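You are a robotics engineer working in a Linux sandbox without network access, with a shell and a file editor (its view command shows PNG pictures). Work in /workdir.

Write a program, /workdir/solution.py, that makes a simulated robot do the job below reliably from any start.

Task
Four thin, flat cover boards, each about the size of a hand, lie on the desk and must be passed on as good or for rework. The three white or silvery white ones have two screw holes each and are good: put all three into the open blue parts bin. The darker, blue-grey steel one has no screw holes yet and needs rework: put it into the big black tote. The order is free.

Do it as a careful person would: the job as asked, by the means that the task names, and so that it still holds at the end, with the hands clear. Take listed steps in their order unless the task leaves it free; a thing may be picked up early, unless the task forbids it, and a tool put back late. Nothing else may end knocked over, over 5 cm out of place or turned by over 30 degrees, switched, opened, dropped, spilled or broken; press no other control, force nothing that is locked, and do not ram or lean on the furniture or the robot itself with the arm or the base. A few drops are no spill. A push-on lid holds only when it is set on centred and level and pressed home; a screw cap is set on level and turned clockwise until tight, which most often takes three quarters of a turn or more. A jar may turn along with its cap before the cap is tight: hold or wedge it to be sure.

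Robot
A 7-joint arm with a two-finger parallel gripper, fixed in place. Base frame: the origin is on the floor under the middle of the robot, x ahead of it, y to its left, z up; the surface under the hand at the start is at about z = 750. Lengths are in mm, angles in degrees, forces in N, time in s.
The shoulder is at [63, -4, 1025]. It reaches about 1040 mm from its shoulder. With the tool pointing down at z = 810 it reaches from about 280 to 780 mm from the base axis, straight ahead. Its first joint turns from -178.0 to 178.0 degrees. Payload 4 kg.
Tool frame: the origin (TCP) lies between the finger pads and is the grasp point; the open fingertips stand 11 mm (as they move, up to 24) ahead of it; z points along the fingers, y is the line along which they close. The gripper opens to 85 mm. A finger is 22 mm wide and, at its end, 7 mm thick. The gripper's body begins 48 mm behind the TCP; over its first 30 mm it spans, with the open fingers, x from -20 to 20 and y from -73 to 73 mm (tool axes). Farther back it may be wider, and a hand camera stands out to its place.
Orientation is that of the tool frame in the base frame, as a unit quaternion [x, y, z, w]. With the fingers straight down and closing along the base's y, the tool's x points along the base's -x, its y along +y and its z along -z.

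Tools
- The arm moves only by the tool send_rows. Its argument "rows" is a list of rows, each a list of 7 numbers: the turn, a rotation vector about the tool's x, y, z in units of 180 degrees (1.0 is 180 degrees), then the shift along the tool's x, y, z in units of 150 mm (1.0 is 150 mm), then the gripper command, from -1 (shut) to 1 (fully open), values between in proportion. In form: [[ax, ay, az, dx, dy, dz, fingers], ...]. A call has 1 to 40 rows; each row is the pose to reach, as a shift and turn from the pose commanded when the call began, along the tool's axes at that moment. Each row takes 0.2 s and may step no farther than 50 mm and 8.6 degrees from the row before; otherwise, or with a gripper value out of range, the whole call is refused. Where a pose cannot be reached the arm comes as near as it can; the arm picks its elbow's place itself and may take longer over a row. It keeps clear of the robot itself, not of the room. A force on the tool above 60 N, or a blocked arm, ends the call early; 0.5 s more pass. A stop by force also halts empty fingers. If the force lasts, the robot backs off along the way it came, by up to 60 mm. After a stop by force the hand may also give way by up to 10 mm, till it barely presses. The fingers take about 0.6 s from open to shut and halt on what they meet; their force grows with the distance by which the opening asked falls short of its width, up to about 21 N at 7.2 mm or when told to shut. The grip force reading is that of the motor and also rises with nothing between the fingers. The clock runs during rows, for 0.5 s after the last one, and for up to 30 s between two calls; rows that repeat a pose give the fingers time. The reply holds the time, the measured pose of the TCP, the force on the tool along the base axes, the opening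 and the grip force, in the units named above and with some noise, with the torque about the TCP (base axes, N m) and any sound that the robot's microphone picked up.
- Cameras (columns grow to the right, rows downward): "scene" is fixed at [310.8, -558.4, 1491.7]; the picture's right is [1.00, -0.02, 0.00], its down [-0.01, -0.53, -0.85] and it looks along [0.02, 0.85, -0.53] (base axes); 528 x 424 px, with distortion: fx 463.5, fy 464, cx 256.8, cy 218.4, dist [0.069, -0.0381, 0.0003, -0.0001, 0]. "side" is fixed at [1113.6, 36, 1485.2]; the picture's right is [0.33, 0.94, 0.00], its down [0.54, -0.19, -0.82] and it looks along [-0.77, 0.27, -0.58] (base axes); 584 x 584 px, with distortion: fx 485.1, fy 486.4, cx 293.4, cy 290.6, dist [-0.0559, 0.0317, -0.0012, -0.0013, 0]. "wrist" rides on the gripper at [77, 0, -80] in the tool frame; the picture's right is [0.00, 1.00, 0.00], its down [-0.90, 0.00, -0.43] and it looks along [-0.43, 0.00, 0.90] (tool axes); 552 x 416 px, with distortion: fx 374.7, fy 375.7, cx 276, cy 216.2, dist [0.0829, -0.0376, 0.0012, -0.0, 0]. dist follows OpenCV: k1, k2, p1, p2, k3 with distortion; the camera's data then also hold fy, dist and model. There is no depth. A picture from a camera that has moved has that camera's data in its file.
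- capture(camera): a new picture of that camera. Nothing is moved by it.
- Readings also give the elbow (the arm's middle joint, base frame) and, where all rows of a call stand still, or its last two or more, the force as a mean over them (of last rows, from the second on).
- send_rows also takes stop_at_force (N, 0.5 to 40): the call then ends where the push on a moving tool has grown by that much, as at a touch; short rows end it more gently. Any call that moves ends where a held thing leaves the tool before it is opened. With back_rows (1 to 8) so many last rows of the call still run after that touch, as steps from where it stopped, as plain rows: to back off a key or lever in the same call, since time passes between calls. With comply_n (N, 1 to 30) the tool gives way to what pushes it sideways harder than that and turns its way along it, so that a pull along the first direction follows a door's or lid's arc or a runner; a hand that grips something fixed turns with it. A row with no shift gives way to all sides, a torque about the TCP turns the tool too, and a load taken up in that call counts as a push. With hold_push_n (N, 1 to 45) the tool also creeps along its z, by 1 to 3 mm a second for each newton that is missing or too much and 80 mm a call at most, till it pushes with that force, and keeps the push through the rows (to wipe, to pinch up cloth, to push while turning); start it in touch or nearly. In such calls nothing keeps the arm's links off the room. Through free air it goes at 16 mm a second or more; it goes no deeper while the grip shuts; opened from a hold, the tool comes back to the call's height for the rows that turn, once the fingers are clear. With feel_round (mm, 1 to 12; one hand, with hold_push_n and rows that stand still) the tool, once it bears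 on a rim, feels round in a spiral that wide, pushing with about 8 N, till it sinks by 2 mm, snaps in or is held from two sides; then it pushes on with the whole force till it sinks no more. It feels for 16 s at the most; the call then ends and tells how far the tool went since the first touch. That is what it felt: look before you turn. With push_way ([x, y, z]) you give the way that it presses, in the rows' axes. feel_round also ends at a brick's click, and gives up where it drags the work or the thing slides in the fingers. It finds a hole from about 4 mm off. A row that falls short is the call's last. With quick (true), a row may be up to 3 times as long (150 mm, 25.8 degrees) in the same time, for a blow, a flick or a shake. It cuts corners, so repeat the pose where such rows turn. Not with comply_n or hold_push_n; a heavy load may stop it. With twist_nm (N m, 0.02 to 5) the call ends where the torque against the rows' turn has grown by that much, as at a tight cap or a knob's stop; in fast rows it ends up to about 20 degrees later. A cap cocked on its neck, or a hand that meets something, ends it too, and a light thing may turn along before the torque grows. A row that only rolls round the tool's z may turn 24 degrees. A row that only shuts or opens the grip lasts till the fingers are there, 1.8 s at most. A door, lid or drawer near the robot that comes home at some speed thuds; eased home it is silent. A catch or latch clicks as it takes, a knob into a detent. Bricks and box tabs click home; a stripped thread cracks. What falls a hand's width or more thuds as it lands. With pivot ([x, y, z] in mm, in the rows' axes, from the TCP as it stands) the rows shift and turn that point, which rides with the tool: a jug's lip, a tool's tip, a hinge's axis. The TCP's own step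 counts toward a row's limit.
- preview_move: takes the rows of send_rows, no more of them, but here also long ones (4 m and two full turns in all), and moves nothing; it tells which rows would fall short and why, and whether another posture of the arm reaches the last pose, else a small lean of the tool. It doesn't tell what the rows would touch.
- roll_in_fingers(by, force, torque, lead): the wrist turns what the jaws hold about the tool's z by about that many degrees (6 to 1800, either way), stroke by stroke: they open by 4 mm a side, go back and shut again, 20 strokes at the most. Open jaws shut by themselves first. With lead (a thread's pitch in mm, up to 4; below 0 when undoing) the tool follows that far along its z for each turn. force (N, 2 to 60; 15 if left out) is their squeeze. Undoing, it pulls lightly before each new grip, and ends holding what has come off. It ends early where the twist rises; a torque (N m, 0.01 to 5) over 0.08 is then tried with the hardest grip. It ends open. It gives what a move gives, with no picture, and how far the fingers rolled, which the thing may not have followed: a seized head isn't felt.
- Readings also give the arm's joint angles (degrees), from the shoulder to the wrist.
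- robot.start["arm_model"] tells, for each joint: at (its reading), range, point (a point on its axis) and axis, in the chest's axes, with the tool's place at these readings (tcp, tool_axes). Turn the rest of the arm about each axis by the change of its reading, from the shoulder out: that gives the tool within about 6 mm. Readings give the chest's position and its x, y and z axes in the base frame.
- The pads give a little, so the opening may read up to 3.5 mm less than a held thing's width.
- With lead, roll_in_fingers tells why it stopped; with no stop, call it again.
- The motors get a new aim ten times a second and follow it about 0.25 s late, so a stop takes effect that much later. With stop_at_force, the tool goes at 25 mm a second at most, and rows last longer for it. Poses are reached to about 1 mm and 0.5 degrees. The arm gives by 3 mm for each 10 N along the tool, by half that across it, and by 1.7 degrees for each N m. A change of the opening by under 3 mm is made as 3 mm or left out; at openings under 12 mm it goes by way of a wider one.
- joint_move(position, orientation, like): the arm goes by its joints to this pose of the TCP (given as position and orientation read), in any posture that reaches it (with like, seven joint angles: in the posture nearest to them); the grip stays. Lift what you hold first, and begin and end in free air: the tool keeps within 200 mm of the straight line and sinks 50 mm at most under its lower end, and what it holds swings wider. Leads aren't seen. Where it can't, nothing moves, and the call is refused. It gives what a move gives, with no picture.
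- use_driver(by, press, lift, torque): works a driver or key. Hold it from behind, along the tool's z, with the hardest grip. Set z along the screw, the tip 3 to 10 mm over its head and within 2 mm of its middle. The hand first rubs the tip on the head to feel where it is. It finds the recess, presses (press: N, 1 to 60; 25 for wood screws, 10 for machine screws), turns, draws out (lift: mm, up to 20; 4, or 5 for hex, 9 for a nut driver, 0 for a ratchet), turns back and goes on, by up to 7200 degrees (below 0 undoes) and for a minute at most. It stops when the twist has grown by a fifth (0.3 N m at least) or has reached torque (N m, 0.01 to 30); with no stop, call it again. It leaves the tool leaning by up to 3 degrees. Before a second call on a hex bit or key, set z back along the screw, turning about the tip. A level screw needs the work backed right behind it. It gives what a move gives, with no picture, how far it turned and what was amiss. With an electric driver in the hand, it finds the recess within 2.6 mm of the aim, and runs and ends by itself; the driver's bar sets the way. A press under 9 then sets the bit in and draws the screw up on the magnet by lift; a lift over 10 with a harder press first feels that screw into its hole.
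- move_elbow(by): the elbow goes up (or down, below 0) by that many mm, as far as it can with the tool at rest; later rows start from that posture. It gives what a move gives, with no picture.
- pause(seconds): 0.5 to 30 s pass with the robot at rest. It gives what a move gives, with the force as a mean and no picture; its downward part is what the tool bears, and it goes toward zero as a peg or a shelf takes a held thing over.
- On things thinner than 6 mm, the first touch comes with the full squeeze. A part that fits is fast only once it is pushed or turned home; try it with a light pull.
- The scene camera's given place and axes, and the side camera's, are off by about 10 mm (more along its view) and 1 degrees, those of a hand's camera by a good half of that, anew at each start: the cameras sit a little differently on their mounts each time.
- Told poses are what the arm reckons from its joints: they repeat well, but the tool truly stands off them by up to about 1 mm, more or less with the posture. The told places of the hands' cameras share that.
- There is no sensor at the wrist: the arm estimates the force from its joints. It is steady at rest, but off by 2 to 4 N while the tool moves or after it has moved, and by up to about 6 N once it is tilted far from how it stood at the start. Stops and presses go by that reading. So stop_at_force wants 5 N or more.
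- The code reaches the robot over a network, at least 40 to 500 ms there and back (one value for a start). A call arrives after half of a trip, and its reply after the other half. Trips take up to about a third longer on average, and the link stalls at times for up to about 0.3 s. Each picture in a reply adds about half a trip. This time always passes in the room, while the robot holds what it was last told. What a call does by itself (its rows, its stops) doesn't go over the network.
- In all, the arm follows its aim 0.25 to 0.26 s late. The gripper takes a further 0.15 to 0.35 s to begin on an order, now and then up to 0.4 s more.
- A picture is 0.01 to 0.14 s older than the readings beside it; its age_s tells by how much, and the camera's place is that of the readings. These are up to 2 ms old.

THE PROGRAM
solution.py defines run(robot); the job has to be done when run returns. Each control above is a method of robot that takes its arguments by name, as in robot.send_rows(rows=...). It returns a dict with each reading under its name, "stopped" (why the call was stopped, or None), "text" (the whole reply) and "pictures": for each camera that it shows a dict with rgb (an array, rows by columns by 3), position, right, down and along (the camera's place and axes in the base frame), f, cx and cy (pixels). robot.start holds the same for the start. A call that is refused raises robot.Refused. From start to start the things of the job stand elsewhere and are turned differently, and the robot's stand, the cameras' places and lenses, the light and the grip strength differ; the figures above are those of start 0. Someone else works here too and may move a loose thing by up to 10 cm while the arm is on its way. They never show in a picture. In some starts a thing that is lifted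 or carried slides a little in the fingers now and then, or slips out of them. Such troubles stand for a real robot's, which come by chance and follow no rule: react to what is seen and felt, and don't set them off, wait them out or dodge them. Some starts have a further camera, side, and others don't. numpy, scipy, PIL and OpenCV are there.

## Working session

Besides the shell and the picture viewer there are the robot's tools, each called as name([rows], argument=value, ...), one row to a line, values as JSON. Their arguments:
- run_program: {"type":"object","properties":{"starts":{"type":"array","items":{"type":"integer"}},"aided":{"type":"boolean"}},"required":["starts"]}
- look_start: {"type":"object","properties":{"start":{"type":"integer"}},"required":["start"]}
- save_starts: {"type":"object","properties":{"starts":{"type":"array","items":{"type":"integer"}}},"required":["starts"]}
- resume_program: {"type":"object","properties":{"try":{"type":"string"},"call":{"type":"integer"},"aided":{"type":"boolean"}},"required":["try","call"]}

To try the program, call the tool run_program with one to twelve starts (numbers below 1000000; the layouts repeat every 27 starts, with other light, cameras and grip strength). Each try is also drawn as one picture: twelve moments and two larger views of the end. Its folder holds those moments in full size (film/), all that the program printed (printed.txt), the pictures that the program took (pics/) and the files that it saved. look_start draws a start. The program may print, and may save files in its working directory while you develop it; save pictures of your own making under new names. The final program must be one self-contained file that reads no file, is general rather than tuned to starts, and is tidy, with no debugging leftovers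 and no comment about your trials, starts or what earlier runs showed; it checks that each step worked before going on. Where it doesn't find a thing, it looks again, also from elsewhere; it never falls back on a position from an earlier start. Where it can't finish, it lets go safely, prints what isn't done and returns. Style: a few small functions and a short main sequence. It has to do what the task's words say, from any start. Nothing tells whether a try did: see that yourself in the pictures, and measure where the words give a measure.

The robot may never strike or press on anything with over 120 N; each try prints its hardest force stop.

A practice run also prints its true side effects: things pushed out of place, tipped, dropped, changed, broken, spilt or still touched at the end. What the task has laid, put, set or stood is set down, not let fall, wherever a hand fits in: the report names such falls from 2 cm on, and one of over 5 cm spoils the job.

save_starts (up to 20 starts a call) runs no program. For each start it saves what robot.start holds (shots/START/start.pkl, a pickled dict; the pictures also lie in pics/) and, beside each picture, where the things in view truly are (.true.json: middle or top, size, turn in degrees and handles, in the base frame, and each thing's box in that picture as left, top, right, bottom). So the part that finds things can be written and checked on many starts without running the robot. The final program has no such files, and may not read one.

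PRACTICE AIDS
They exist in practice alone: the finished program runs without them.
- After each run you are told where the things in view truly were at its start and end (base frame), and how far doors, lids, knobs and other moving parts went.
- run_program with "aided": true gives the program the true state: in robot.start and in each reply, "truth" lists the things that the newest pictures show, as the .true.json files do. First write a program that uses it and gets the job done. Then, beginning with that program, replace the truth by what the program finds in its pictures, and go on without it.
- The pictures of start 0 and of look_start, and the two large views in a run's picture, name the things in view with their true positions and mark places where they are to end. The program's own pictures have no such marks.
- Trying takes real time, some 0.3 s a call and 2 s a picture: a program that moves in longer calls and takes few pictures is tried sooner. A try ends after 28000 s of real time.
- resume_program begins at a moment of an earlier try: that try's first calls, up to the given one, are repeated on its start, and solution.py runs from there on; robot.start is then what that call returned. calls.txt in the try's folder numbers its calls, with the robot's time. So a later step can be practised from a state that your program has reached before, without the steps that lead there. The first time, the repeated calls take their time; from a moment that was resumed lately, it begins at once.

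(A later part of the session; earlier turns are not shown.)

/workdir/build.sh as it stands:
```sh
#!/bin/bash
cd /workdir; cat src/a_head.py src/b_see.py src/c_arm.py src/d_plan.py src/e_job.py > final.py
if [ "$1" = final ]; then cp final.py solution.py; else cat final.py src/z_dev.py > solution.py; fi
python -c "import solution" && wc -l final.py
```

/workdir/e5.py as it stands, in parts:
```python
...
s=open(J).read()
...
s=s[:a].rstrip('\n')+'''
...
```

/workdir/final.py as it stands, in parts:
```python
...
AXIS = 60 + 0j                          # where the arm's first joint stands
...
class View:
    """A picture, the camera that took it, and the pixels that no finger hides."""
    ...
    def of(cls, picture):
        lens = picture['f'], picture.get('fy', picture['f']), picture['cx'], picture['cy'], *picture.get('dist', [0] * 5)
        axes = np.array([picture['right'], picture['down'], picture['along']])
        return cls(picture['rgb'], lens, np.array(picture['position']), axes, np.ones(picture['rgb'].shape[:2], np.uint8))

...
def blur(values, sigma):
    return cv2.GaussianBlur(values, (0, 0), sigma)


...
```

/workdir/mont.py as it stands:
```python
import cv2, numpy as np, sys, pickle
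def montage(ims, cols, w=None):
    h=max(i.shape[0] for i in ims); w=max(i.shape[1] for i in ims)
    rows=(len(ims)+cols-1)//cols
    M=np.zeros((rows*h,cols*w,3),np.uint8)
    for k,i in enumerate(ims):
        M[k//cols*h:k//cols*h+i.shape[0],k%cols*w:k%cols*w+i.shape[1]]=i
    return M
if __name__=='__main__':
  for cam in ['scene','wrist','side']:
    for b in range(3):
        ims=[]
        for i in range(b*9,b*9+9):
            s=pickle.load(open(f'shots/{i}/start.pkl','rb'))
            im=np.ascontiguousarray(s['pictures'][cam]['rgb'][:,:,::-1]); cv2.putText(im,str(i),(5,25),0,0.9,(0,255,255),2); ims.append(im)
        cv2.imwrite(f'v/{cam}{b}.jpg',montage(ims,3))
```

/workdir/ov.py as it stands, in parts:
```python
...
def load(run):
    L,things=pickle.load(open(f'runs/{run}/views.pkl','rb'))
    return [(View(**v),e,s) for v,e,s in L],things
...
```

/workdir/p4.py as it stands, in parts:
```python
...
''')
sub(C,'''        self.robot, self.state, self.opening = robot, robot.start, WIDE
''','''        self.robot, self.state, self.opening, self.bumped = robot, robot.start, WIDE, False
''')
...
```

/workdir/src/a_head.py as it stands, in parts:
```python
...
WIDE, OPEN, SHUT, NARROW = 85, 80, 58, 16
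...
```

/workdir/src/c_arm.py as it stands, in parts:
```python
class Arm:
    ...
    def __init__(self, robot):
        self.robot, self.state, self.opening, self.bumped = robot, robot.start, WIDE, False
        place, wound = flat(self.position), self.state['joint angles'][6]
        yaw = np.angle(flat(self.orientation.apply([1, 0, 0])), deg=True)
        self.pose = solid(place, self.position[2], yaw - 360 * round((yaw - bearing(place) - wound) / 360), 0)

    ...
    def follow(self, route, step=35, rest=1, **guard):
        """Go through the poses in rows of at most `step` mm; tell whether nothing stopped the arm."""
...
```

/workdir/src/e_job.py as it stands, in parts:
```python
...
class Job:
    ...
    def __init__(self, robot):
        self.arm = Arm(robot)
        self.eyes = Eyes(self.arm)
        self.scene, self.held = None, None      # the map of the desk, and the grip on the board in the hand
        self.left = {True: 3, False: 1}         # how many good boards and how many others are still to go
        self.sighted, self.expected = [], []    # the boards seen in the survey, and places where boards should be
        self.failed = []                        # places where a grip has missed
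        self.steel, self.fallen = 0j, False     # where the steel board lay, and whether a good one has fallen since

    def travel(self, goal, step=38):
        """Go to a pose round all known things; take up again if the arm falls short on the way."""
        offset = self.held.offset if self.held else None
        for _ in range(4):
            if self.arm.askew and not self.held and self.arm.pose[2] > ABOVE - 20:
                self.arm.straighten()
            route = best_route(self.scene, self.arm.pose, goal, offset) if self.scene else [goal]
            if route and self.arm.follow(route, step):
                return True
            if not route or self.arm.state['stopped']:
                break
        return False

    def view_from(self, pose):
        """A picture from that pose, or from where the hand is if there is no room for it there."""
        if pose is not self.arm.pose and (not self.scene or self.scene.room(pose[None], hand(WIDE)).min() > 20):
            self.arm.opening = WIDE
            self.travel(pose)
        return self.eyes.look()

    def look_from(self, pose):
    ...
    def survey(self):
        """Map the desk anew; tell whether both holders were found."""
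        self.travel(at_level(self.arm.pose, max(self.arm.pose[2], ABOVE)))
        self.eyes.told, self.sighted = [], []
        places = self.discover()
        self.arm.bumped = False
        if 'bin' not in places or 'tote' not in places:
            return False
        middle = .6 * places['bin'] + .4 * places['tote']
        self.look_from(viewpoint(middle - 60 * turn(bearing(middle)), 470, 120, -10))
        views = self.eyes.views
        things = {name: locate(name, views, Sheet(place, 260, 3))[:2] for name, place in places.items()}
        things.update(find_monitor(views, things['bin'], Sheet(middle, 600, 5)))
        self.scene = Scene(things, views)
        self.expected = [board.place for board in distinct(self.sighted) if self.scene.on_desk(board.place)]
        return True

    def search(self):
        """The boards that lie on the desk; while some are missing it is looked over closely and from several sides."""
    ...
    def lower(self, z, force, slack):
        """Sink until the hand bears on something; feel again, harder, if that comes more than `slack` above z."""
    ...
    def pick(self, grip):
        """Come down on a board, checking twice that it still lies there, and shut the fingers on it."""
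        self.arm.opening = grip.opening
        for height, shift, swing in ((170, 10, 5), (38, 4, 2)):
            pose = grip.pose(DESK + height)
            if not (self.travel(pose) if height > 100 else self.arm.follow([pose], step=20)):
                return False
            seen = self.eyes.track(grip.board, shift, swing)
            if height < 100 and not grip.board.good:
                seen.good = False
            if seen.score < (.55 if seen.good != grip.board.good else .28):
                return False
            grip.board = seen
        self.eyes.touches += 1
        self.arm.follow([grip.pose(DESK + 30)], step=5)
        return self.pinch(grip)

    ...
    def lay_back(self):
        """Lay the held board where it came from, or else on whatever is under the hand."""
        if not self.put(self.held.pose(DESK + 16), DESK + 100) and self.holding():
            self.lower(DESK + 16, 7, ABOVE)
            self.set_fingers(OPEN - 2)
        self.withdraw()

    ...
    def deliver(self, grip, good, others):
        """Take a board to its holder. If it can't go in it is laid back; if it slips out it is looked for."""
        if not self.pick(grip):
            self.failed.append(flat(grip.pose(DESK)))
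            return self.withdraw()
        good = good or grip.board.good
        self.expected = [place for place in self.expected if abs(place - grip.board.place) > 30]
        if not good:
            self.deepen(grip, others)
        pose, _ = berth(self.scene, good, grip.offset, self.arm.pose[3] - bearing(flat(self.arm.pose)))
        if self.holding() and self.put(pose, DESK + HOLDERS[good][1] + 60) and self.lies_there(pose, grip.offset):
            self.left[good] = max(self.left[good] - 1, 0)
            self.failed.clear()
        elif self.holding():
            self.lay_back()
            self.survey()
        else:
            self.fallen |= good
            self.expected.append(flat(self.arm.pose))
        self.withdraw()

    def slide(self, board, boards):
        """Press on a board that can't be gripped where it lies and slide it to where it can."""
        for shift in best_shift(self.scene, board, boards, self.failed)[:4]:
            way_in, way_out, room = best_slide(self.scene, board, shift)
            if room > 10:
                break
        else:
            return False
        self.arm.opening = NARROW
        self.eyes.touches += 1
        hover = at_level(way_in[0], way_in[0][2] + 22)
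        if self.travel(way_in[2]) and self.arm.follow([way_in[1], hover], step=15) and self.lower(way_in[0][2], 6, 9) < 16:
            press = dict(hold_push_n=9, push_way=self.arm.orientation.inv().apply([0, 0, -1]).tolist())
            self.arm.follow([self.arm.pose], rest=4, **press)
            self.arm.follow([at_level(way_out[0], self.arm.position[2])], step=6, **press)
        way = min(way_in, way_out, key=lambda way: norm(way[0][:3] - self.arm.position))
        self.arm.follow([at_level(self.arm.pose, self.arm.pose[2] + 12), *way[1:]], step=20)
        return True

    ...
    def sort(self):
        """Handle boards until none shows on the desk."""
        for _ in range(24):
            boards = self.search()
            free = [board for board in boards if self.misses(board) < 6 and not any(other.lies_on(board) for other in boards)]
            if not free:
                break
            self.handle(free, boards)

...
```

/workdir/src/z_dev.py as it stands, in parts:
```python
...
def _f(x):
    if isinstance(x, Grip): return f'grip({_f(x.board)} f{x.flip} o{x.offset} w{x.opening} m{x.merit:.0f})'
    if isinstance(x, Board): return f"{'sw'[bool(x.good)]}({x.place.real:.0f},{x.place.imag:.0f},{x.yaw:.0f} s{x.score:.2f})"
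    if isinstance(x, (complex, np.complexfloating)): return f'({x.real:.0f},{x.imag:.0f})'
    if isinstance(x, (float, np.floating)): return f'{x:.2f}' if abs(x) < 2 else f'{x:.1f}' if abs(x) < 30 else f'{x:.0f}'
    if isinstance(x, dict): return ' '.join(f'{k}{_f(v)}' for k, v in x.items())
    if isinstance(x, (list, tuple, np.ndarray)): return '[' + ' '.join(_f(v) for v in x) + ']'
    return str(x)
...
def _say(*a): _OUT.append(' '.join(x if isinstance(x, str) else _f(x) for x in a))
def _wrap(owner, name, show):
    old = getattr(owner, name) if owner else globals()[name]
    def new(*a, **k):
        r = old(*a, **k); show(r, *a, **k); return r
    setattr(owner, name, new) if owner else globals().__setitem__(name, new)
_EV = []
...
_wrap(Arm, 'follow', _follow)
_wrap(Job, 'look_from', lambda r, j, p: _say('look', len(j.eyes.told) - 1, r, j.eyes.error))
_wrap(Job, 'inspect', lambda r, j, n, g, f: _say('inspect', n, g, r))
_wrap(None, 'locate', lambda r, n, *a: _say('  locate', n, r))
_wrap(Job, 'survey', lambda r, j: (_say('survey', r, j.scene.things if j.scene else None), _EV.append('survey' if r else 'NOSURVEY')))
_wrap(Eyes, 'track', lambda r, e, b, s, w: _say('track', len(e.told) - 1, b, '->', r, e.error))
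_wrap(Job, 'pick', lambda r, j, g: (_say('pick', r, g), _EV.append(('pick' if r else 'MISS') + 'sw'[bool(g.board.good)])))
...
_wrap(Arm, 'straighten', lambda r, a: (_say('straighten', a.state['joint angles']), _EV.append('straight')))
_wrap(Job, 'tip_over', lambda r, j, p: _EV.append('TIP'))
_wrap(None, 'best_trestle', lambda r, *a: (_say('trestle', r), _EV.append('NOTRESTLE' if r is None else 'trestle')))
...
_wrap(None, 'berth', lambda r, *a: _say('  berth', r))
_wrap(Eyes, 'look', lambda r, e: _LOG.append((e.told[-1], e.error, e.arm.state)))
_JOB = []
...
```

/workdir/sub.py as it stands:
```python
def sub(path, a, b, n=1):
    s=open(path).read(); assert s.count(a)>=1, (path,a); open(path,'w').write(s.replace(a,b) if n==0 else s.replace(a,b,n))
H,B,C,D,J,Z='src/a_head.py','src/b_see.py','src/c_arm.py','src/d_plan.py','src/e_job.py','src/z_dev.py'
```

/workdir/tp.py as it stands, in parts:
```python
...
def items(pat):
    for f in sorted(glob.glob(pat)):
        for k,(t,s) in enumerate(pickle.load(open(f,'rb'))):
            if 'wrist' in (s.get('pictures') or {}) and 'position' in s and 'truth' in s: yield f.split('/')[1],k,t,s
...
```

```bash
cd /workdir; cat > p5.py <<'E'
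from sub import *
sub(C,'''        self.robot, self.state, self.opening, self.bumped = robot, robot.start, WIDE, False
''','''        self.robot, self.state, self.opening = robot, robot.start, WIDE
''')
sub(J,'''        self.arm.bumped = False
''','''        self.stale = False
''')
sub(J,'''        self.scene, self.held = None, None      # the map of the desk, and the grip on the board in the hand
''','''        self.scene, self.stale = None, False    # the map of the desk, and whether the hand has met something not on it
        self.held = None                        # the grip on the board in the hand
''')
sub(J,'''            if not route or self.arm.state['stopped']:
                break
        return False
''','''            if not route or self.arm.state['stopped']:
                self.stale |= not self.held
                break
        return False

    def approach(self, route):
        """Go in close and slowly, and stop at the first touch."""
        free = self.arm.follow(route, step=5, stop_at_force=12)
        self.stale |= not free
        return free
''')
sub(J,'''self.travel(pose) if height > 100 else self.arm.follow([pose], step=20))''','''self.travel(pose) if height > 100 else self.approach([pose]))''')
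sub(J,'''            self.lay_back()
            self.survey()
''','''            self.lay_back()
            self.stale = True
''')
sub(J,'''        if self.travel(way_in[2]) and self.arm.follow([way_in[1], hover], step=15) and self.lower(way_in[0][2], 6, 9) < 16:''',
'''        if self.travel(way_in[2]) and self.approach([way_in[1], hover]) and self.lower(way_in[0][2], 6, 9) < 16:''')
sub(J,'''        for _ in range(24):
            boards = self.search()
''','''        for _ in range(24):
            if self.stale:
                self.survey()
            boards = self.search()
''')
sub(Z,"_say('look', len(j.eyes.told) - 1,","_say('look', len(_LOG) - 1,")
sub(Z,"_say('track', len(e.told) - 1,","_say('track', len(_LOG) - 1,")
sub(Z,"lambda r, j, n, g, f: _say('inspect', n, g, r))","lambda r, j, n, g: _say('inspect', n, g, r))")
sub(Z,"_EV.append('survey' if r else 'NOSURVEY')","_EV.append(f'survey{len(j.eyes.told)}:' + ''.join(k[0] for k in j.scene.things) if r else 'NOSURVEY')")
sub(Z,"_wrap(Job, 'tip_over'","_wrap(Job, 'approach', lambda r, j, p: r or _EV.append('TOUCH' + _f(j.arm.position)))\n_wrap(Job, 'tip_over'")
sub(Z,"_LOG.append((e.told[-1], e.error, e.arm.state))","_LOG.append((replace(e.told[-1], rgb=e.told[-1].rgb.clip(0, 255).round().astype(np.uint8)), e.error, {k: v for k, v in e.arm.state.items() if k != 'pictures'}))")
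E
python p5.py; ./build.sh; df -h /workdir | tail -1
```

```text
1035 final.py
/dev/vda        252G  4.6G   77G   6% /
```

run_program(starts=[2010,2011,146,290], aided=true)

```text
start 2010: the program ran to its end; ended at 333 s after 143 calls; force stops 0; side effects: none; picture: runs/026_start2010/film.png
truly, at the start (base frame, mm): blank cover plate middle [396.0, 438.0, 752.0], turned -8.0 degrees; cover plates bin middle [760.0, 265.0, 795.0], turned -135.0 degrees; steel blank plate middle [488.0, 530.0, 751.0], turned -45.0 degrees; black storage tote middle [109.0, 739.0, 835.0], turned -132.0 degrees; blank cover plate middle [615.0, 413.0, 752.0], turned -14.0 degrees; blank cover plate middle [520.0, 236.0, 752.0], turned -73.0 degrees; purple cordless drill chuck middle [590.0, 185.0, 943.0], turned to -0.0 degrees (shut 0.0, open 360.0)
truly, at the end (base frame, mm): blank cover plate middle [759.0, 267.0, 756.0], turned -135.0 degrees; cover plates bin middle [761.0, 264.0, 795.0], turned -135.0 degrees; steel blank plate middle [102.0, 745.0, 758.0], turned -42.0 degrees; black storage tote middle [109.0, 739.0, 835.0], turned -132.0 degrees; blank cover plate middle [760.0, 266.0, 761.0], turned 47.0 degrees; blank cover plate middle [760.0, 266.0, 766.0], turned 45.0 degrees; purple cordless drill chuck middle [590.0, 185.0, 943.0], turned to -0.0 degrees (shut 0.0, open 360.0); heat shrink sleeve middle [276.0, 506.0, 752.0], turned -69.0 degrees; purple cordless drill direction switch middle [673.0, 116.0, 975.0], turned to 20.0 degrees (shut -20.0, open 20.0); heat shrink sleeve middle [288.0, 523.0, 752.0], turned -73.0 degrees; purple cordless drill middle [655.0, 130.0, 883.0], turned -130.0 degrees; heat shrink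 sleeve middle [300.0, 539.0, 752.0], turned -77.0 degrees; heat shrink sleeve middle [312.0, 555.0, 752.0], turned -81.0 degrees; heat shrink sleeve middle [221.0, 550.0, 752.0], turned -43.0 degrees; heat shrink sleeve middle [233.0, 566.0, 752.0], turned -47.0 degrees; black test lead middle [301.0, 580.0, 752.0]
truly, parts that move: purple cordless drill chuck turns from 0 (shut) to 360 (open) degrees: -0 at the start, -0 to -0 on the way, -0 at the end; telephone one key slides from 0 (shut) to 3 (open) mm: -0 at the start, -0 to -0 on the way, -0 at the end; telephone four key slides from 0 (shut) to 3 (open) mm: -0 at the start, -0 to -0 on the way, -0 at the end; telephone seven key slides from 0 (shut) to 3 (open) mm: -0 at the start, -0 to -0 on the way, -0 at the end; telephone two key slides from 0 (shut) to 3 (open) mm: -0 at the start, -0 to -0 on the way, -0 at the end; purple cordless drill direction switch turns from -20 (shut) to 20 (open) degrees: 20 at the start, 20 to 20 on the way, 20 at the end; stubby impact driver chuck turns from 0 (shut) to 360 (open) degrees: -0 at the start, -0 to -0 on the way, -0 at the end; telephone three key slides from 0 (shut) to 3 (open) mm: -0 at the start, -0 to -0 on the way, -0 at the end
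survey8:dbtm picks trestle put0 put1 c0.88 pickw put2 c1.30 pickw put6 c1.28 slide pickw LOST[584 406 955] NOPUT slide FACEDOWN LOST[507 329 793] picks FACEDOWN picks put11 c0.81 cpu36

start 2011: the program ran to its end; ended at 464 s after 189 calls; force stops 0; side effects: none; picture: runs/026_start2011/film.png
truly, at the start (base frame, mm): blank cover plate middle [450.0, 88.0, 752.0], turned -93.0 degrees; cover plates bin middle [675.0, -250.0, 795.0], turned 180.0 degrees; steel blank plate middle [656.0, 108.0, 751.0], turned 152.0 degrees; black storage tote middle [550.0, 545.0, 835.0], turned -177.0 degrees; blank cover plate middle [670.0, -20.0, 752.0], turned 180.0 degrees; blank cover plate middle [532.0, -44.0, 752.0], turned -38.0 degrees; purple cordless drill chuck middle [498.0, -187.0, 943.0], turned to -0.0 degrees (shut 0.0, open 360.0); purple cordless drill direction switch middle [507.0, -294.0, 975.0], turned to 20.0 degrees (shut -20.0, open 20.0); heat shrink sleeve middle [503.0, 263.0, 752.0], turned -114.0 degrees; heat shrink sleeve middle [523.0, 266.0, 752.0], turned -118.0 degrees; purple cordless drill middle [505.0, -272.0, 883.0], turned -175.0 degrees; heat shrink sleeve middle [543.0, 269.0, 752.0], turned -122.0 degrees; heat shrink sleeve middle [563.0, 272.0, 752.0], turned -126.0 degrees; heat shrink sleeve middle [495.0, 333.0, 752.0], turned -88.0 degrees
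truly, at the end (base frame, mm): blank cover plate middle [675.0, -254.0, 756.0], turned -180.0 degrees; cover plates bin middle [676.0, -251.0, 795.0], turned 180.0 degrees; steel blank plate middle [548.0, 551.0, 758.0], turned -87.0 degrees; black storage tote middle [550.0, 545.0, 835.0], turned -177.0 degrees; blank cover plate middle [676.0, -254.0, 761.0], turned 180.0 degrees; blank cover plate middle [674.0, -253.0, 766.0], turned 180.0 degrees; purple cordless drill chuck middle [498.0, -187.0, 943.0], turned to -0.0 degrees (shut 0.0, open 360.0); purple cordless drill direction switch middle [507.0, -294.0, 975.0], turned to 20.0 degrees (shut -20.0, open 20.0); purple cordless drill middle [505.0, -272.0, 883.0], turned -175.0 degrees; heat shrink sleeve middle [503.0, 263.0, 752.0], turned -114.0 degrees; heat shrink sleeve middle [523.0, 266.0, 752.0], turned -118.0 degrees; heat shrink sleeve middle [543.0, 269.0, 752.0], turned -122.0 degrees; heat shrink sleeve middle [563.0, 272.0, 752.0], turned -126.0 degrees; drill battery pack middle [505.0, -269.0, 772.0], turned -175.0 degrees; black test lead middle [573.0, 297.0, 752.0]; heat shrink sleeve middle [495.0, 333.0, 752.0], turned -88.0 degrees
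truly, parts that move: purple cordless drill chuck turns from 0 (shut) to 360 (open) degrees: -0 at the start, -0 to -0 on the way, -0 at the end; purple cordless drill direction switch turns from -20 (shut) to 20 (open) degrees: 20 at the start, 20 to 20 on the way, 20 at the end; stubby impact driver chuck turns from 0 (shut) to 360 (open) degrees: -0 at the start, -0 to -0 on the way, -0 at the end; monitor power key slides from 0 (shut) to 3 (open) mm: -0 at the start, -0 to -0 on the way, -0 at the end; telephone one key slides from 0 (shut) to 3 (open) mm: -0 at the start, -0 to -0 on the way, -0 at the end; telephone two key slides from 0 (shut) to 3 (open) mm: -0 at the start, -0 to -0 on the way, -0 at the end; telephone four key slides from 0 (shut) to 3 (open) mm: -0 at the start, -0 to -0 on the way, -0 at the end; telephone three key slides from 0 (shut) to 3 (open) mm: -0 at the start, -0 to -0 on the way, -0 at the end
straight straight survey8:dbtm straight picks trestle put0 LOST[620 23.1 892] NOPUT straight MISSs picks trestle put-5 put1 c0.87 pickw put0 c1.24 pickw put6 c1.26 pickw LOST[619 -16.3 952] NOPUT FACEDOWN picks put11 c0.85 cpu62

start 146: the program ran to its end; ended at 430 s after 172 calls; force stops 0; side effects: none; picture: runs/026_start146/film.png
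truly, at the start (base frame, mm): blank cover plate middle [334.0, 375.0, 752.0], turned 58.0 degrees; cover plates bin middle [689.0, 265.0, 795.0], turned -135.0 degrees; steel blank plate middle [359.0, 475.0, 751.0], turned 137.0 degrees; black storage tote middle [39.0, 739.0, 835.0], turned -132.0 degrees; blank cover plate middle [523.0, 406.0, 752.0], turned 74.0 degrees; blank cover plate middle [445.0, 229.0, 752.0], turned -162.0 degrees; purple cordless drill chuck middle [519.0, 185.0, 943.0], turned to -0.0 degrees (shut 0.0, open 360.0); purple cordless drill direction switch middle [602.0, 116.0, 975.0], turned to 20.0 degrees (shut -20.0, open 20.0); purple cordless drill middle [585.0, 130.0, 883.0], turned -130.0 degrees; camera monitor middle [698.0, 493.0, 1000.0], turned -45.0 degrees
truly, at the end (base frame, mm): blank cover plate middle [694.0, 267.0, 756.0], turned 45.0 degrees; cover plates bin middle [689.0, 265.0, 795.0], turned -135.0 degrees; steel blank plate middle [41.0, 739.0, 758.0], turned -42.0 degrees; black storage tote middle [39.0, 739.0, 835.0], turned -132.0 degrees; blank cover plate middle [714.0, 247.0, 761.0], turned 45.0 degrees; blank cover plate middle [693.0, 268.0, 766.0], turned -135.0 degrees; purple cordless drill chuck middle [519.0, 185.0, 943.0], turned to -0.0 degrees (shut 0.0, open 360.0); purple cordless drill direction switch middle [602.0, 116.0, 975.0], turned to 20.0 degrees (shut -20.0, open 20.0); purple cordless drill middle [585.0, 130.0, 883.0], turned -130.0 degrees; heat shrink sleeve middle [205.0, 506.0, 752.0], turned -69.0 degrees; heat shrink sleeve middle [217.0, 523.0, 752.0], turned -73.0 degrees; heat shrink sleeve middle [229.0, 539.0, 752.0], turned -77.0 degrees; heat shrink sleeve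 middle [241.0, 555.0, 752.0], turned -81.0 degrees; black test lead middle [230.0, 580.0, 752.0]; heat shrink sleeve middle [150.0, 550.0, 752.0], turned -43.0 degrees; drill battery pack middle [582.0, 132.0, 772.0], turned -130.0 degrees
truly, parts that move: purple cordless drill chuck turns from 0 (shut) to 360 (open) degrees: -0 at the start, -0 to -0 on the way, -0 at the end; purple cordless drill direction switch turns from -20 (shut) to 20 (open) degrees: 20 at the start, 20 to 20 on the way, 20 at the end; stubby impact driver chuck turns from 0 (shut) to 360 (open) degrees: -0 at the start, -0 to -0 on the way, -0 at the end; monitor power key slides from 0 (shut) to 3 (open) mm: -0 at the start, -0 to -0 on the way, -0 at the end; telephone one key slides from 0 (shut) to 3 (open) mm: -0 at the start, -0 to -0 on the way, -0 at the end; telephone two key slides from 0 (shut) to 3 (open) mm: -0 at the start, -0 to -0 on the way, -0 at the end; telephone three key slides from 0 (shut) to 3 (open) mm: -0 at the start, -0 to -0 on the way, -0 at the end; telephone four key slides from 0 (shut) to 3 (open) mm: -0 at the start, -0 to -0 on the way, -0 at the end
straight survey14:dbtm straight MISSs picks trestle put0 put3 c0.89 LOST[308 393 767] pickw put0 c1.25 pickw put5 c1.19 slide pickw LOST[428 297 880] NOPUT pickw LOST[387 411 922] NOPUT pickw put11 c1.14 cpu53

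start 290: the program ran to its end; ended at 276 s after 105 calls; force stops 0; side effects: none; picture: runs/026_start290/film.png
truly, at the start (base frame, mm): blank cover plate middle [278.0, 261.0, 752.0], turned 50.0 degrees; cover plates bin middle [689.0, 195.0, 795.0], turned -135.0 degrees; steel blank plate middle [358.0, 428.0, 751.0], turned 78.0 degrees; black storage tote middle [39.0, 668.0, 835.0], turned -132.0 degrees; blank cover plate middle [504.0, 385.0, 752.0], turned -40.0 degrees; blank cover plate middle [426.0, 264.0, 752.0], turned 38.0 degrees; purple cordless drill chuck middle [519.0, 114.0, 943.0], turned to -0.0 degrees (shut 0.0, open 360.0); purple cordless drill direction switch middle [602.0, 45.0, 975.0], turned to 20.0 degrees (shut -20.0, open 20.0); purple cordless drill trigger middle [571.0, 71.0, 901.0], slid to -0.0 (shut 0.0, open 8.0); purple cordless drill middle [585.0, 60.0, 883.0], turned -130.0 degrees
truly, at the end (base frame, mm): blank cover plate middle [696.0, 197.0, 766.0], turned 46.0 degrees; cover plates bin middle [689.0, 195.0, 795.0], turned -135.0 degrees; steel blank plate middle [30.0, 678.0, 758.0], turned 138.0 degrees; black storage tote middle [39.0, 668.0, 835.0], turned -132.0 degrees; blank cover plate middle [697.0, 197.0, 756.0], turned -135.0 degrees; blank cover plate middle [697.0, 194.0, 761.0], turned 44.0 degrees; purple cordless drill chuck middle [519.0, 114.0, 943.0], turned to -0.0 degrees (shut 0.0, open 360.0); heat shrink sleeve middle [205.0, 436.0, 752.0], turned -69.0 degrees; purple cordless drill direction switch middle [602.0, 45.0, 975.0], turned to 20.0 degrees (shut -20.0, open 20.0); heat shrink sleeve middle [217.0, 452.0, 752.0], turned -73.0 degrees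; heat shrink sleeve middle [229.0, 468.0, 752.0], turned -77.0 degrees; heat shrink sleeve middle [241.0, 484.0, 752.0], turned -81.0 degrees; purple cordless drill middle [585.0, 60.0, 883.0], turned -130.0 degrees; black test lead middle [230.0, 509.0, 752.0]; heat shrink sleeve middle [150.0, 479.0, 752.0], turned -43.0 degrees; heat shrink sleeve middle [162.0, 496.0, 752.0], turned -47.0 degrees
truly, parts that move: purple cordless drill chuck turns from 0 (shut) to 360 (open) degrees: -0 at the start, -0 to -0 on the way, -0 at the end; purple cordless drill direction switch turns from -20 (shut) to 20 (open) degrees: 20 at the start, 20 to 20 on the way, 20 at the end; purple cordless drill trigger slides from 0 (shut) to 8 (open) mm: -0 at the start, -0 to -0 on the way, -0 at the end; stubby impact driver chuck turns from 0 (shut) to 360 (open) degrees: -0 at the start, -0 to -0 on the way, -0 at the end; monitor power key slides from 0 (shut) to 3 (open) mm: -0 at the start, -0 to -0 on the way, -0 at the end; telephone one key slides from 0 (shut) to 3 (open) mm: -0 at the start, -0 to -0 on the way, -0 at the end; telephone two key slides from 0 (shut) to 3 (open) mm: -0 at the start, -0 to -0 on the way, -0 at the end; telephone three key slides from 0 (shut) to 3 (open) mm: -0 at the start, -0 to -0 on the way, -0 at the end
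straight straight survey8:dbtm straight picks trestle put0 put1 c0.91 pickw put1 c1.29 pickw put5 c1.15 pickw put10 c1.25 cpu27
```

save_starts(starts=[3000,3001,3002,3003,3004,3005,3006,3007,3008,3009,3010,3011,3012,3013,3014,3015,3016,3017,3018,3019])

```text
shots/3000: start.pkl, pics/000_scene.true.json, pics/000_wrist.true.json, pics/000_side.true.json
shots/3001: start.pkl, pics/000_scene.true.json, pics/000_wrist.true.json, pics/000_side.true.json
shots/3002: start.pkl, pics/000_scene.true.json, pics/000_wrist.true.json, pics/000_side.true.json
shots/3003: start.pkl, pics/000_scene.true.json, pics/000_wrist.true.json, pics/000_side.true.json
shots/3004: start.pkl, pics/000_scene.true.json, pics/000_wrist.true.json, pics/000_side.true.json
shots/3005: start.pkl, pics/000_scene.true.json, pics/000_wrist.true.json, pics/000_side.true.json
shots/3006: start.pkl, pics/000_scene.true.json, pics/000_wrist.true.json, pics/000_side.true.json
shots/3007: start.pkl, pics/000_scene.true.json, pics/000_wrist.true.json, pics/000_side.true.json
shots/3008: start.pkl, pics/000_scene.true.json, pics/000_wrist.true.json, pics/000_side.true.json
shots/3009: start.pkl, pics/000_scene.true.json, pics/000_wrist.true.json, pics/000_side.true.json
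shots/3010: start.pkl, pics/000_scene.true.json, pics/000_wrist.true.json, pics/000_side.true.json
shots/3011: start.pkl, pics/000_scene.true.json, pics/000_wrist.true.json, pics/000_side.true.json
shots/3012: start.pkl, pics/000_scene.true.json, pics/000_wrist.true.json, pics/000_side.true.json
shots/3013: start.pkl, pics/000_scene.true.json, pics/000_wrist.true.json, pics/000_side.true.json
shots/3014: start.pkl, pics/000_scene.true.json, pics/000_wrist.true.json, pics/000_side.true.json
shots/3015: start.pkl, pics/000_scene.true.json, pics/000_wrist.true.json, pics/000_side.true.json
shots/3016: start.pkl, pics/000_scene.true.json, pics/000_wrist.true.json, pics/000_side.true.json
shots/3017: start.pkl, pics/000_scene.true.json, pics/000_wrist.true.json, pics/000_side.true.json
shots/3018: start.pkl, pics/000_scene.true.json, pics/000_wrist.true.json, pics/000_side.true.json
shots/3019: start.pkl, pics/000_scene.true.json, pics/000_wrist.true.json, pics/000_side.true.json
```

save_starts(starts=[3020,3021,3022,3023,3024,3025,3026,3027,3028,3029,3030,3031,3032,3033,3034,3035,3036,3037,3038,3039])

```text
shots/3020: start.pkl, pics/000_scene.true.json, pics/000_wrist.true.json, pics/000_side.true.json
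shots/3021: start.pkl, pics/000_scene.true.json, pics/000_wrist.true.json, pics/000_side.true.json
shots/3022: start.pkl, pics/000_scene.true.json, pics/000_wrist.true.json, pics/000_side.true.json
shots/3023: start.pkl, pics/000_scene.true.json, pics/000_wrist.true.json, pics/000_side.true.json
shots/3024: start.pkl, pics/000_scene.true.json, pics/000_wrist.true.json, pics/000_side.true.json
shots/3025: start.pkl, pics/000_scene.true.json, pics/000_wrist.true.json, pics/000_side.true.json
shots/3026: start.pkl, pics/000_scene.true.json, pics/000_wrist.true.json, pics/000_side.true.json
shots/3027: start.pkl, pics/000_scene.true.json, pics/000_wrist.true.json, pics/000_side.true.json
shots/3028: start.pkl, pics/000_scene.true.json, pics/000_wrist.true.json, pics/000_side.true.json
shots/3029: start.pkl, pics/000_scene.true.json, pics/000_wrist.true.json, pics/000_side.true.json
shots/3030: start.pkl, pics/000_scene.true.json, pics/000_wrist.true.json, pics/000_side.true.json
shots/3031: start.pkl, pics/000_scene.true.json, pics/000_wrist.true.json, pics/000_side.true.json
shots/3032: start.pkl, pics/000_scene.true.json, pics/000_wrist.true.json, pics/000_side.true.json
shots/3033: start.pkl, pics/000_scene.true.json, pics/000_wrist.true.json, pics/000_side.true.json
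shots/3034: start.pkl, pics/000_scene.true.json, pics/000_wrist.true.json, pics/000_side.true.json
shots/3035: start.pkl, pics/000_scene.true.json, pics/000_wrist.true.json, pics/000_side.true.json
shots/3036: start.pkl, pics/000_scene.true.json, pics/000_wrist.true.json, pics/000_side.true.json
shots/3037: start.pkl, pics/000_scene.true.json, pics/000_wrist.true.json, pics/000_side.true.json
shots/3038: start.pkl, pics/000_scene.true.json, pics/000_wrist.true.json, pics/000_side.true.json
shots/3039: start.pkl, pics/000_scene.true.json, pics/000_wrist.true.json, pics/000_side.true.json
```

save_starts(starts=[3040,3041,3042,3043,3044,3045,3046,3047,3048,3049,3050,3051,3052,3053,3054,3055,3056,3057,3058,3059])

```text
shots/3040: start.pkl, pics/000_scene.true.json, pics/000_wrist.true.json, pics/000_side.true.json
shots/3041: start.pkl, pics/000_scene.true.json, pics/000_wrist.true.json, pics/000_side.true.json
shots/3042: start.pkl, pics/000_scene.true.json, pics/000_wrist.true.json, pics/000_side.true.json
shots/3043: start.pkl, pics/000_scene.true.json, pics/000_wrist.true.json, pics/000_side.true.json
shots/3044: start.pkl, pics/000_scene.true.json, pics/000_wrist.true.json, pics/000_side.true.json
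shots/3045: start.pkl, pics/000_scene.true.json, pics/000_wrist.true.json, pics/000_side.true.json
shots/3046: start.pkl, pics/000_scene.true.json, pics/000_wrist.true.json, pics/000_side.true.json
shots/3047: start.pkl, pics/000_scene.true.json, pics/000_wrist.true.json, pics/000_side.true.json
shots/3048: start.pkl, pics/000_scene.true.json, pics/000_wrist.true.json, pics/000_side.true.json
shots/3049: start.pkl, pics/000_scene.true.json, pics/000_wrist.true.json, pics/000_side.true.json
shots/3050: start.pkl, pics/000_scene.true.json, pics/000_wrist.true.json, pics/000_side.true.json
shots/3051: start.pkl, pics/000_scene.true.json, pics/000_wrist.true.json, pics/000_side.true.json
shots/3052: start.pkl, pics/000_scene.true.json, pics/000_wrist.true.json, pics/000_side.true.json
shots/3053: start.pkl, pics/000_scene.true.json, pics/000_wrist.true.json, pics/000_side.true.json
shots/3054: start.pkl, pics/000_scene.true.json, pics/000_wrist.true.json, pics/000_side.true.json
shots/3055: start.pkl, pics/000_scene.true.json, pics/000_wrist.true.json, pics/000_side.true.json
shots/3056: start.pkl, pics/000_scene.true.json, pics/000_wrist.true.json, pics/000_side.true.json
shots/3057: start.pkl, pics/000_scene.true.json, pics/000_wrist.true.json, pics/000_side.true.json
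shots/3058: start.pkl, pics/000_scene.true.json, pics/000_wrist.true.json, pics/000_side.true.json
shots/3059: start.pkl, pics/000_scene.true.json, pics/000_wrist.true.json, pics/000_side.true.json
```

save_starts(starts=[3060,3061,3062,3063,3064,3065,3066,3067,3068,3069,3070,3071,3072,3073,3074,3075,3076,3077,3078,3079])

```text
shots/3060: start.pkl, pics/000_scene.true.json, pics/000_wrist.true.json, pics/000_side.true.json
shots/3061: start.pkl, pics/000_scene.true.json, pics/000_wrist.true.json, pics/000_side.true.json
shots/3062: start.pkl, pics/000_scene.true.json, pics/000_wrist.true.json, pics/000_side.true.json
shots/3063: start.pkl, pics/000_scene.true.json, pics/000_wrist.true.json, pics/000_side.true.json
shots/3064: start.pkl, pics/000_scene.true.json, pics/000_wrist.true.json, pics/000_side.true.json
shots/3065: start.pkl, pics/000_scene.true.json, pics/000_wrist.true.json, pics/000_side.true.json
shots/3066: start.pkl, pics/000_scene.true.json, pics/000_wrist.true.json, pics/000_side.true.json
shots/3067: start.pkl, pics/000_scene.true.json, pics/000_wrist.true.json, pics/000_side.true.json
shots/3068: start.pkl, pics/000_scene.true.json, pics/000_wrist.true.json, pics/000_side.true.json
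shots/3069: start.pkl, pics/000_scene.true.json, pics/000_wrist.true.json, pics/000_side.true.json
shots/3070: start.pkl, pics/000_scene.true.json, pics/000_wrist.true.json, pics/000_side.true.json
shots/3071: start.pkl, pics/000_scene.true.json, pics/000_wrist.true.json, pics/000_side.true.json
shots/3072: start.pkl, pics/000_scene.true.json, pics/000_wrist.true.json, pics/000_side.true.json
shots/3073: start.pkl, pics/000_scene.true.json, pics/000_wrist.true.json, pics/000_side.true.json
shots/3074: start.pkl, pics/000_scene.true.json, pics/000_wrist.true.json, pics/000_side.true.json
shots/3075: start.pkl, pics/000_scene.true.json, pics/000_wrist.true.json, pics/000_side.true.json
shots/3076: start.pkl, pics/000_scene.true.json, pics/000_wrist.true.json, pics/000_side.true.json
shots/3077: start.pkl, pics/000_scene.true.json, pics/000_wrist.true.json, pics/000_side.true.json
shots/3078: start.pkl, pics/000_scene.true.json, pics/000_wrist.true.json, pics/000_side.true.json
shots/3079: start.pkl, pics/000_scene.true.json, pics/000_wrist.true.json, pics/000_side.true.json
```

```bash
cd /workdir; cat > d8.py <<'E'
import glob,pickle,numpy as np,cv2
from final import *
from mont import montage
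R=[]
for d in glob.glob('shots/*'):
    n=int(d[6:]); s=pickle.load(open(d+'/start.pkl','rb')); row={'n':n}
    for cam in ('wrist','scene'):
        v=View.of(s['pictures'][cam]); w=v.desk; g=v.rgb.astype(np.float32).mean(2)
        lap=abs(cv2.Laplacian(g,cv2.CV_32F)); gr=np.hypot(*np.gradient(g)); gb=np.hypot(*np.gradient(blur(g,1.5)))
        top=gb>np.percentile(gb,98)
        c=cam[0]
        row.update({c+'level':w.mean(),c+'r':w[0]/w[1],c+'b':w[2]/w[1],c+'noise':np.median(lap),c+'sharp':gr[top].mean()/gb[top].mean(),c+'clip':(v.rgb.max(2)>=254).mean()})
    row['x'],row['y'],row['z']=s['position']; row['j3']=s['joint angles'][2]; row['j1']=s['joint angles'][0]; row['j7']=s['joint angles'][6]
    row['r']=abs(complex(*s['position'][:2])-AXIS)
    R.append(row)
for k in R[0]:
    if k in 'nxy': continue
    S=sorted(R,key=lambda r:r[k]); print(k.ljust(7),' '.join(f"{r['n']}:{r[k]:.2f}" for r in S[:3]),'|',f'{S[len(S)//2][k]:.2f}','|',' '.join(f"{r['n']}:{r[k]:.2f}" for r in S[-3:]))
E
python d8.py
```

```text
wlevel  3006:94.00 6:128.00 3077:134.33 | 161.00 | 3004:186.00 3056:195.67 10:204.00
wr      3079:0.91 3:0.94 3066:0.95 | 1.00 | 3075:1.07 3010:1.14 3060:1.23
wb      3060:0.88 3010:0.93 3075:0.95 | 0.99 | 3029:1.03 3045:1.03 3079:1.05
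wnoise  3004:1.33 3068:1.67 3072:1.67 | 3.00 | 3005:5.00 3026:5.00 3054:5.33
wsharp  3003:1.34 3058:1.37 18:1.39 | 1.62 | 3032:1.93 3013:1.94 21:1.96
wclip   3068:0.00 3:0.00 3019:0.00 | 0.00 | 3044:0.00 3056:0.00 3060:0.01
slevel  3025:114.00 3020:117.33 3032:119.00 | 147.00 | 3058:181.00 15:204.67 3005:206.00
sr      3033:0.96 3079:0.97 3062:0.97 | 1.03 | 3013:1.10 3063:1.11 3043:1.13
sb      3019:0.87 3056:0.88 3025:0.89 | 0.95 | 12:1.02 3033:1.03 3015:1.03
snoise  3027:2.00 30:2.00 3029:2.33 | 4.00 | 19:6.00 20:6.00 3043:6.33
ssharp  3027:1.63 3009:1.66 3041:1.68 | 1.89 | 3038:2.21 3034:2.22 2:2.23
sclip   3030:0.00 3022:0.00 3006:0.00 | 0.00 | 1:0.04 3005:0.06 15:0.08
z       3005:1109.60 3036:1109.70 35:1109.80 | 1146.80 | 3075:1221.00 3035:1223.00 3:1229.60
j3      3019:-75.30 3061:-73.60 17:-73.40 | -0.20 | 18:72.90 3069:75.00 3012:77.10
j1      3022:-42.60 3019:-40.50 3067:-40.30 | 63.00 | 18:118.80 3069:119.30 3012:120.90
j7      3038:66.80 10:68.30 3073:69.90 | 128.00 | 3056:155.10 3048:155.50 3:161.50
r       3063:316.00 36:316.27 3044:316.42 | 365.10 | 3060:437.43 3072:447.82 39:459.13
```

```bash
cd /workdir; python - <<'E'
import pickle,cv2,numpy as np
from mont import montage
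ims=[]
for n in (3006,3060,3010,3079,3054,3003,3056,3005):
    s=pickle.load(open(f'shots/{n}/start.pkl','rb'))
    im=cv2.resize(s['pictures']['wrist']['rgb'][...,::-1],None,fx=.7,fy=.7); cv2.putText(im,str(n),(5,20),0,.6,(0,0,255)); ims.append(im)
cv2.imwrite('v/sc.png',montage(ims,4))
E
```

```text
(no output)
```

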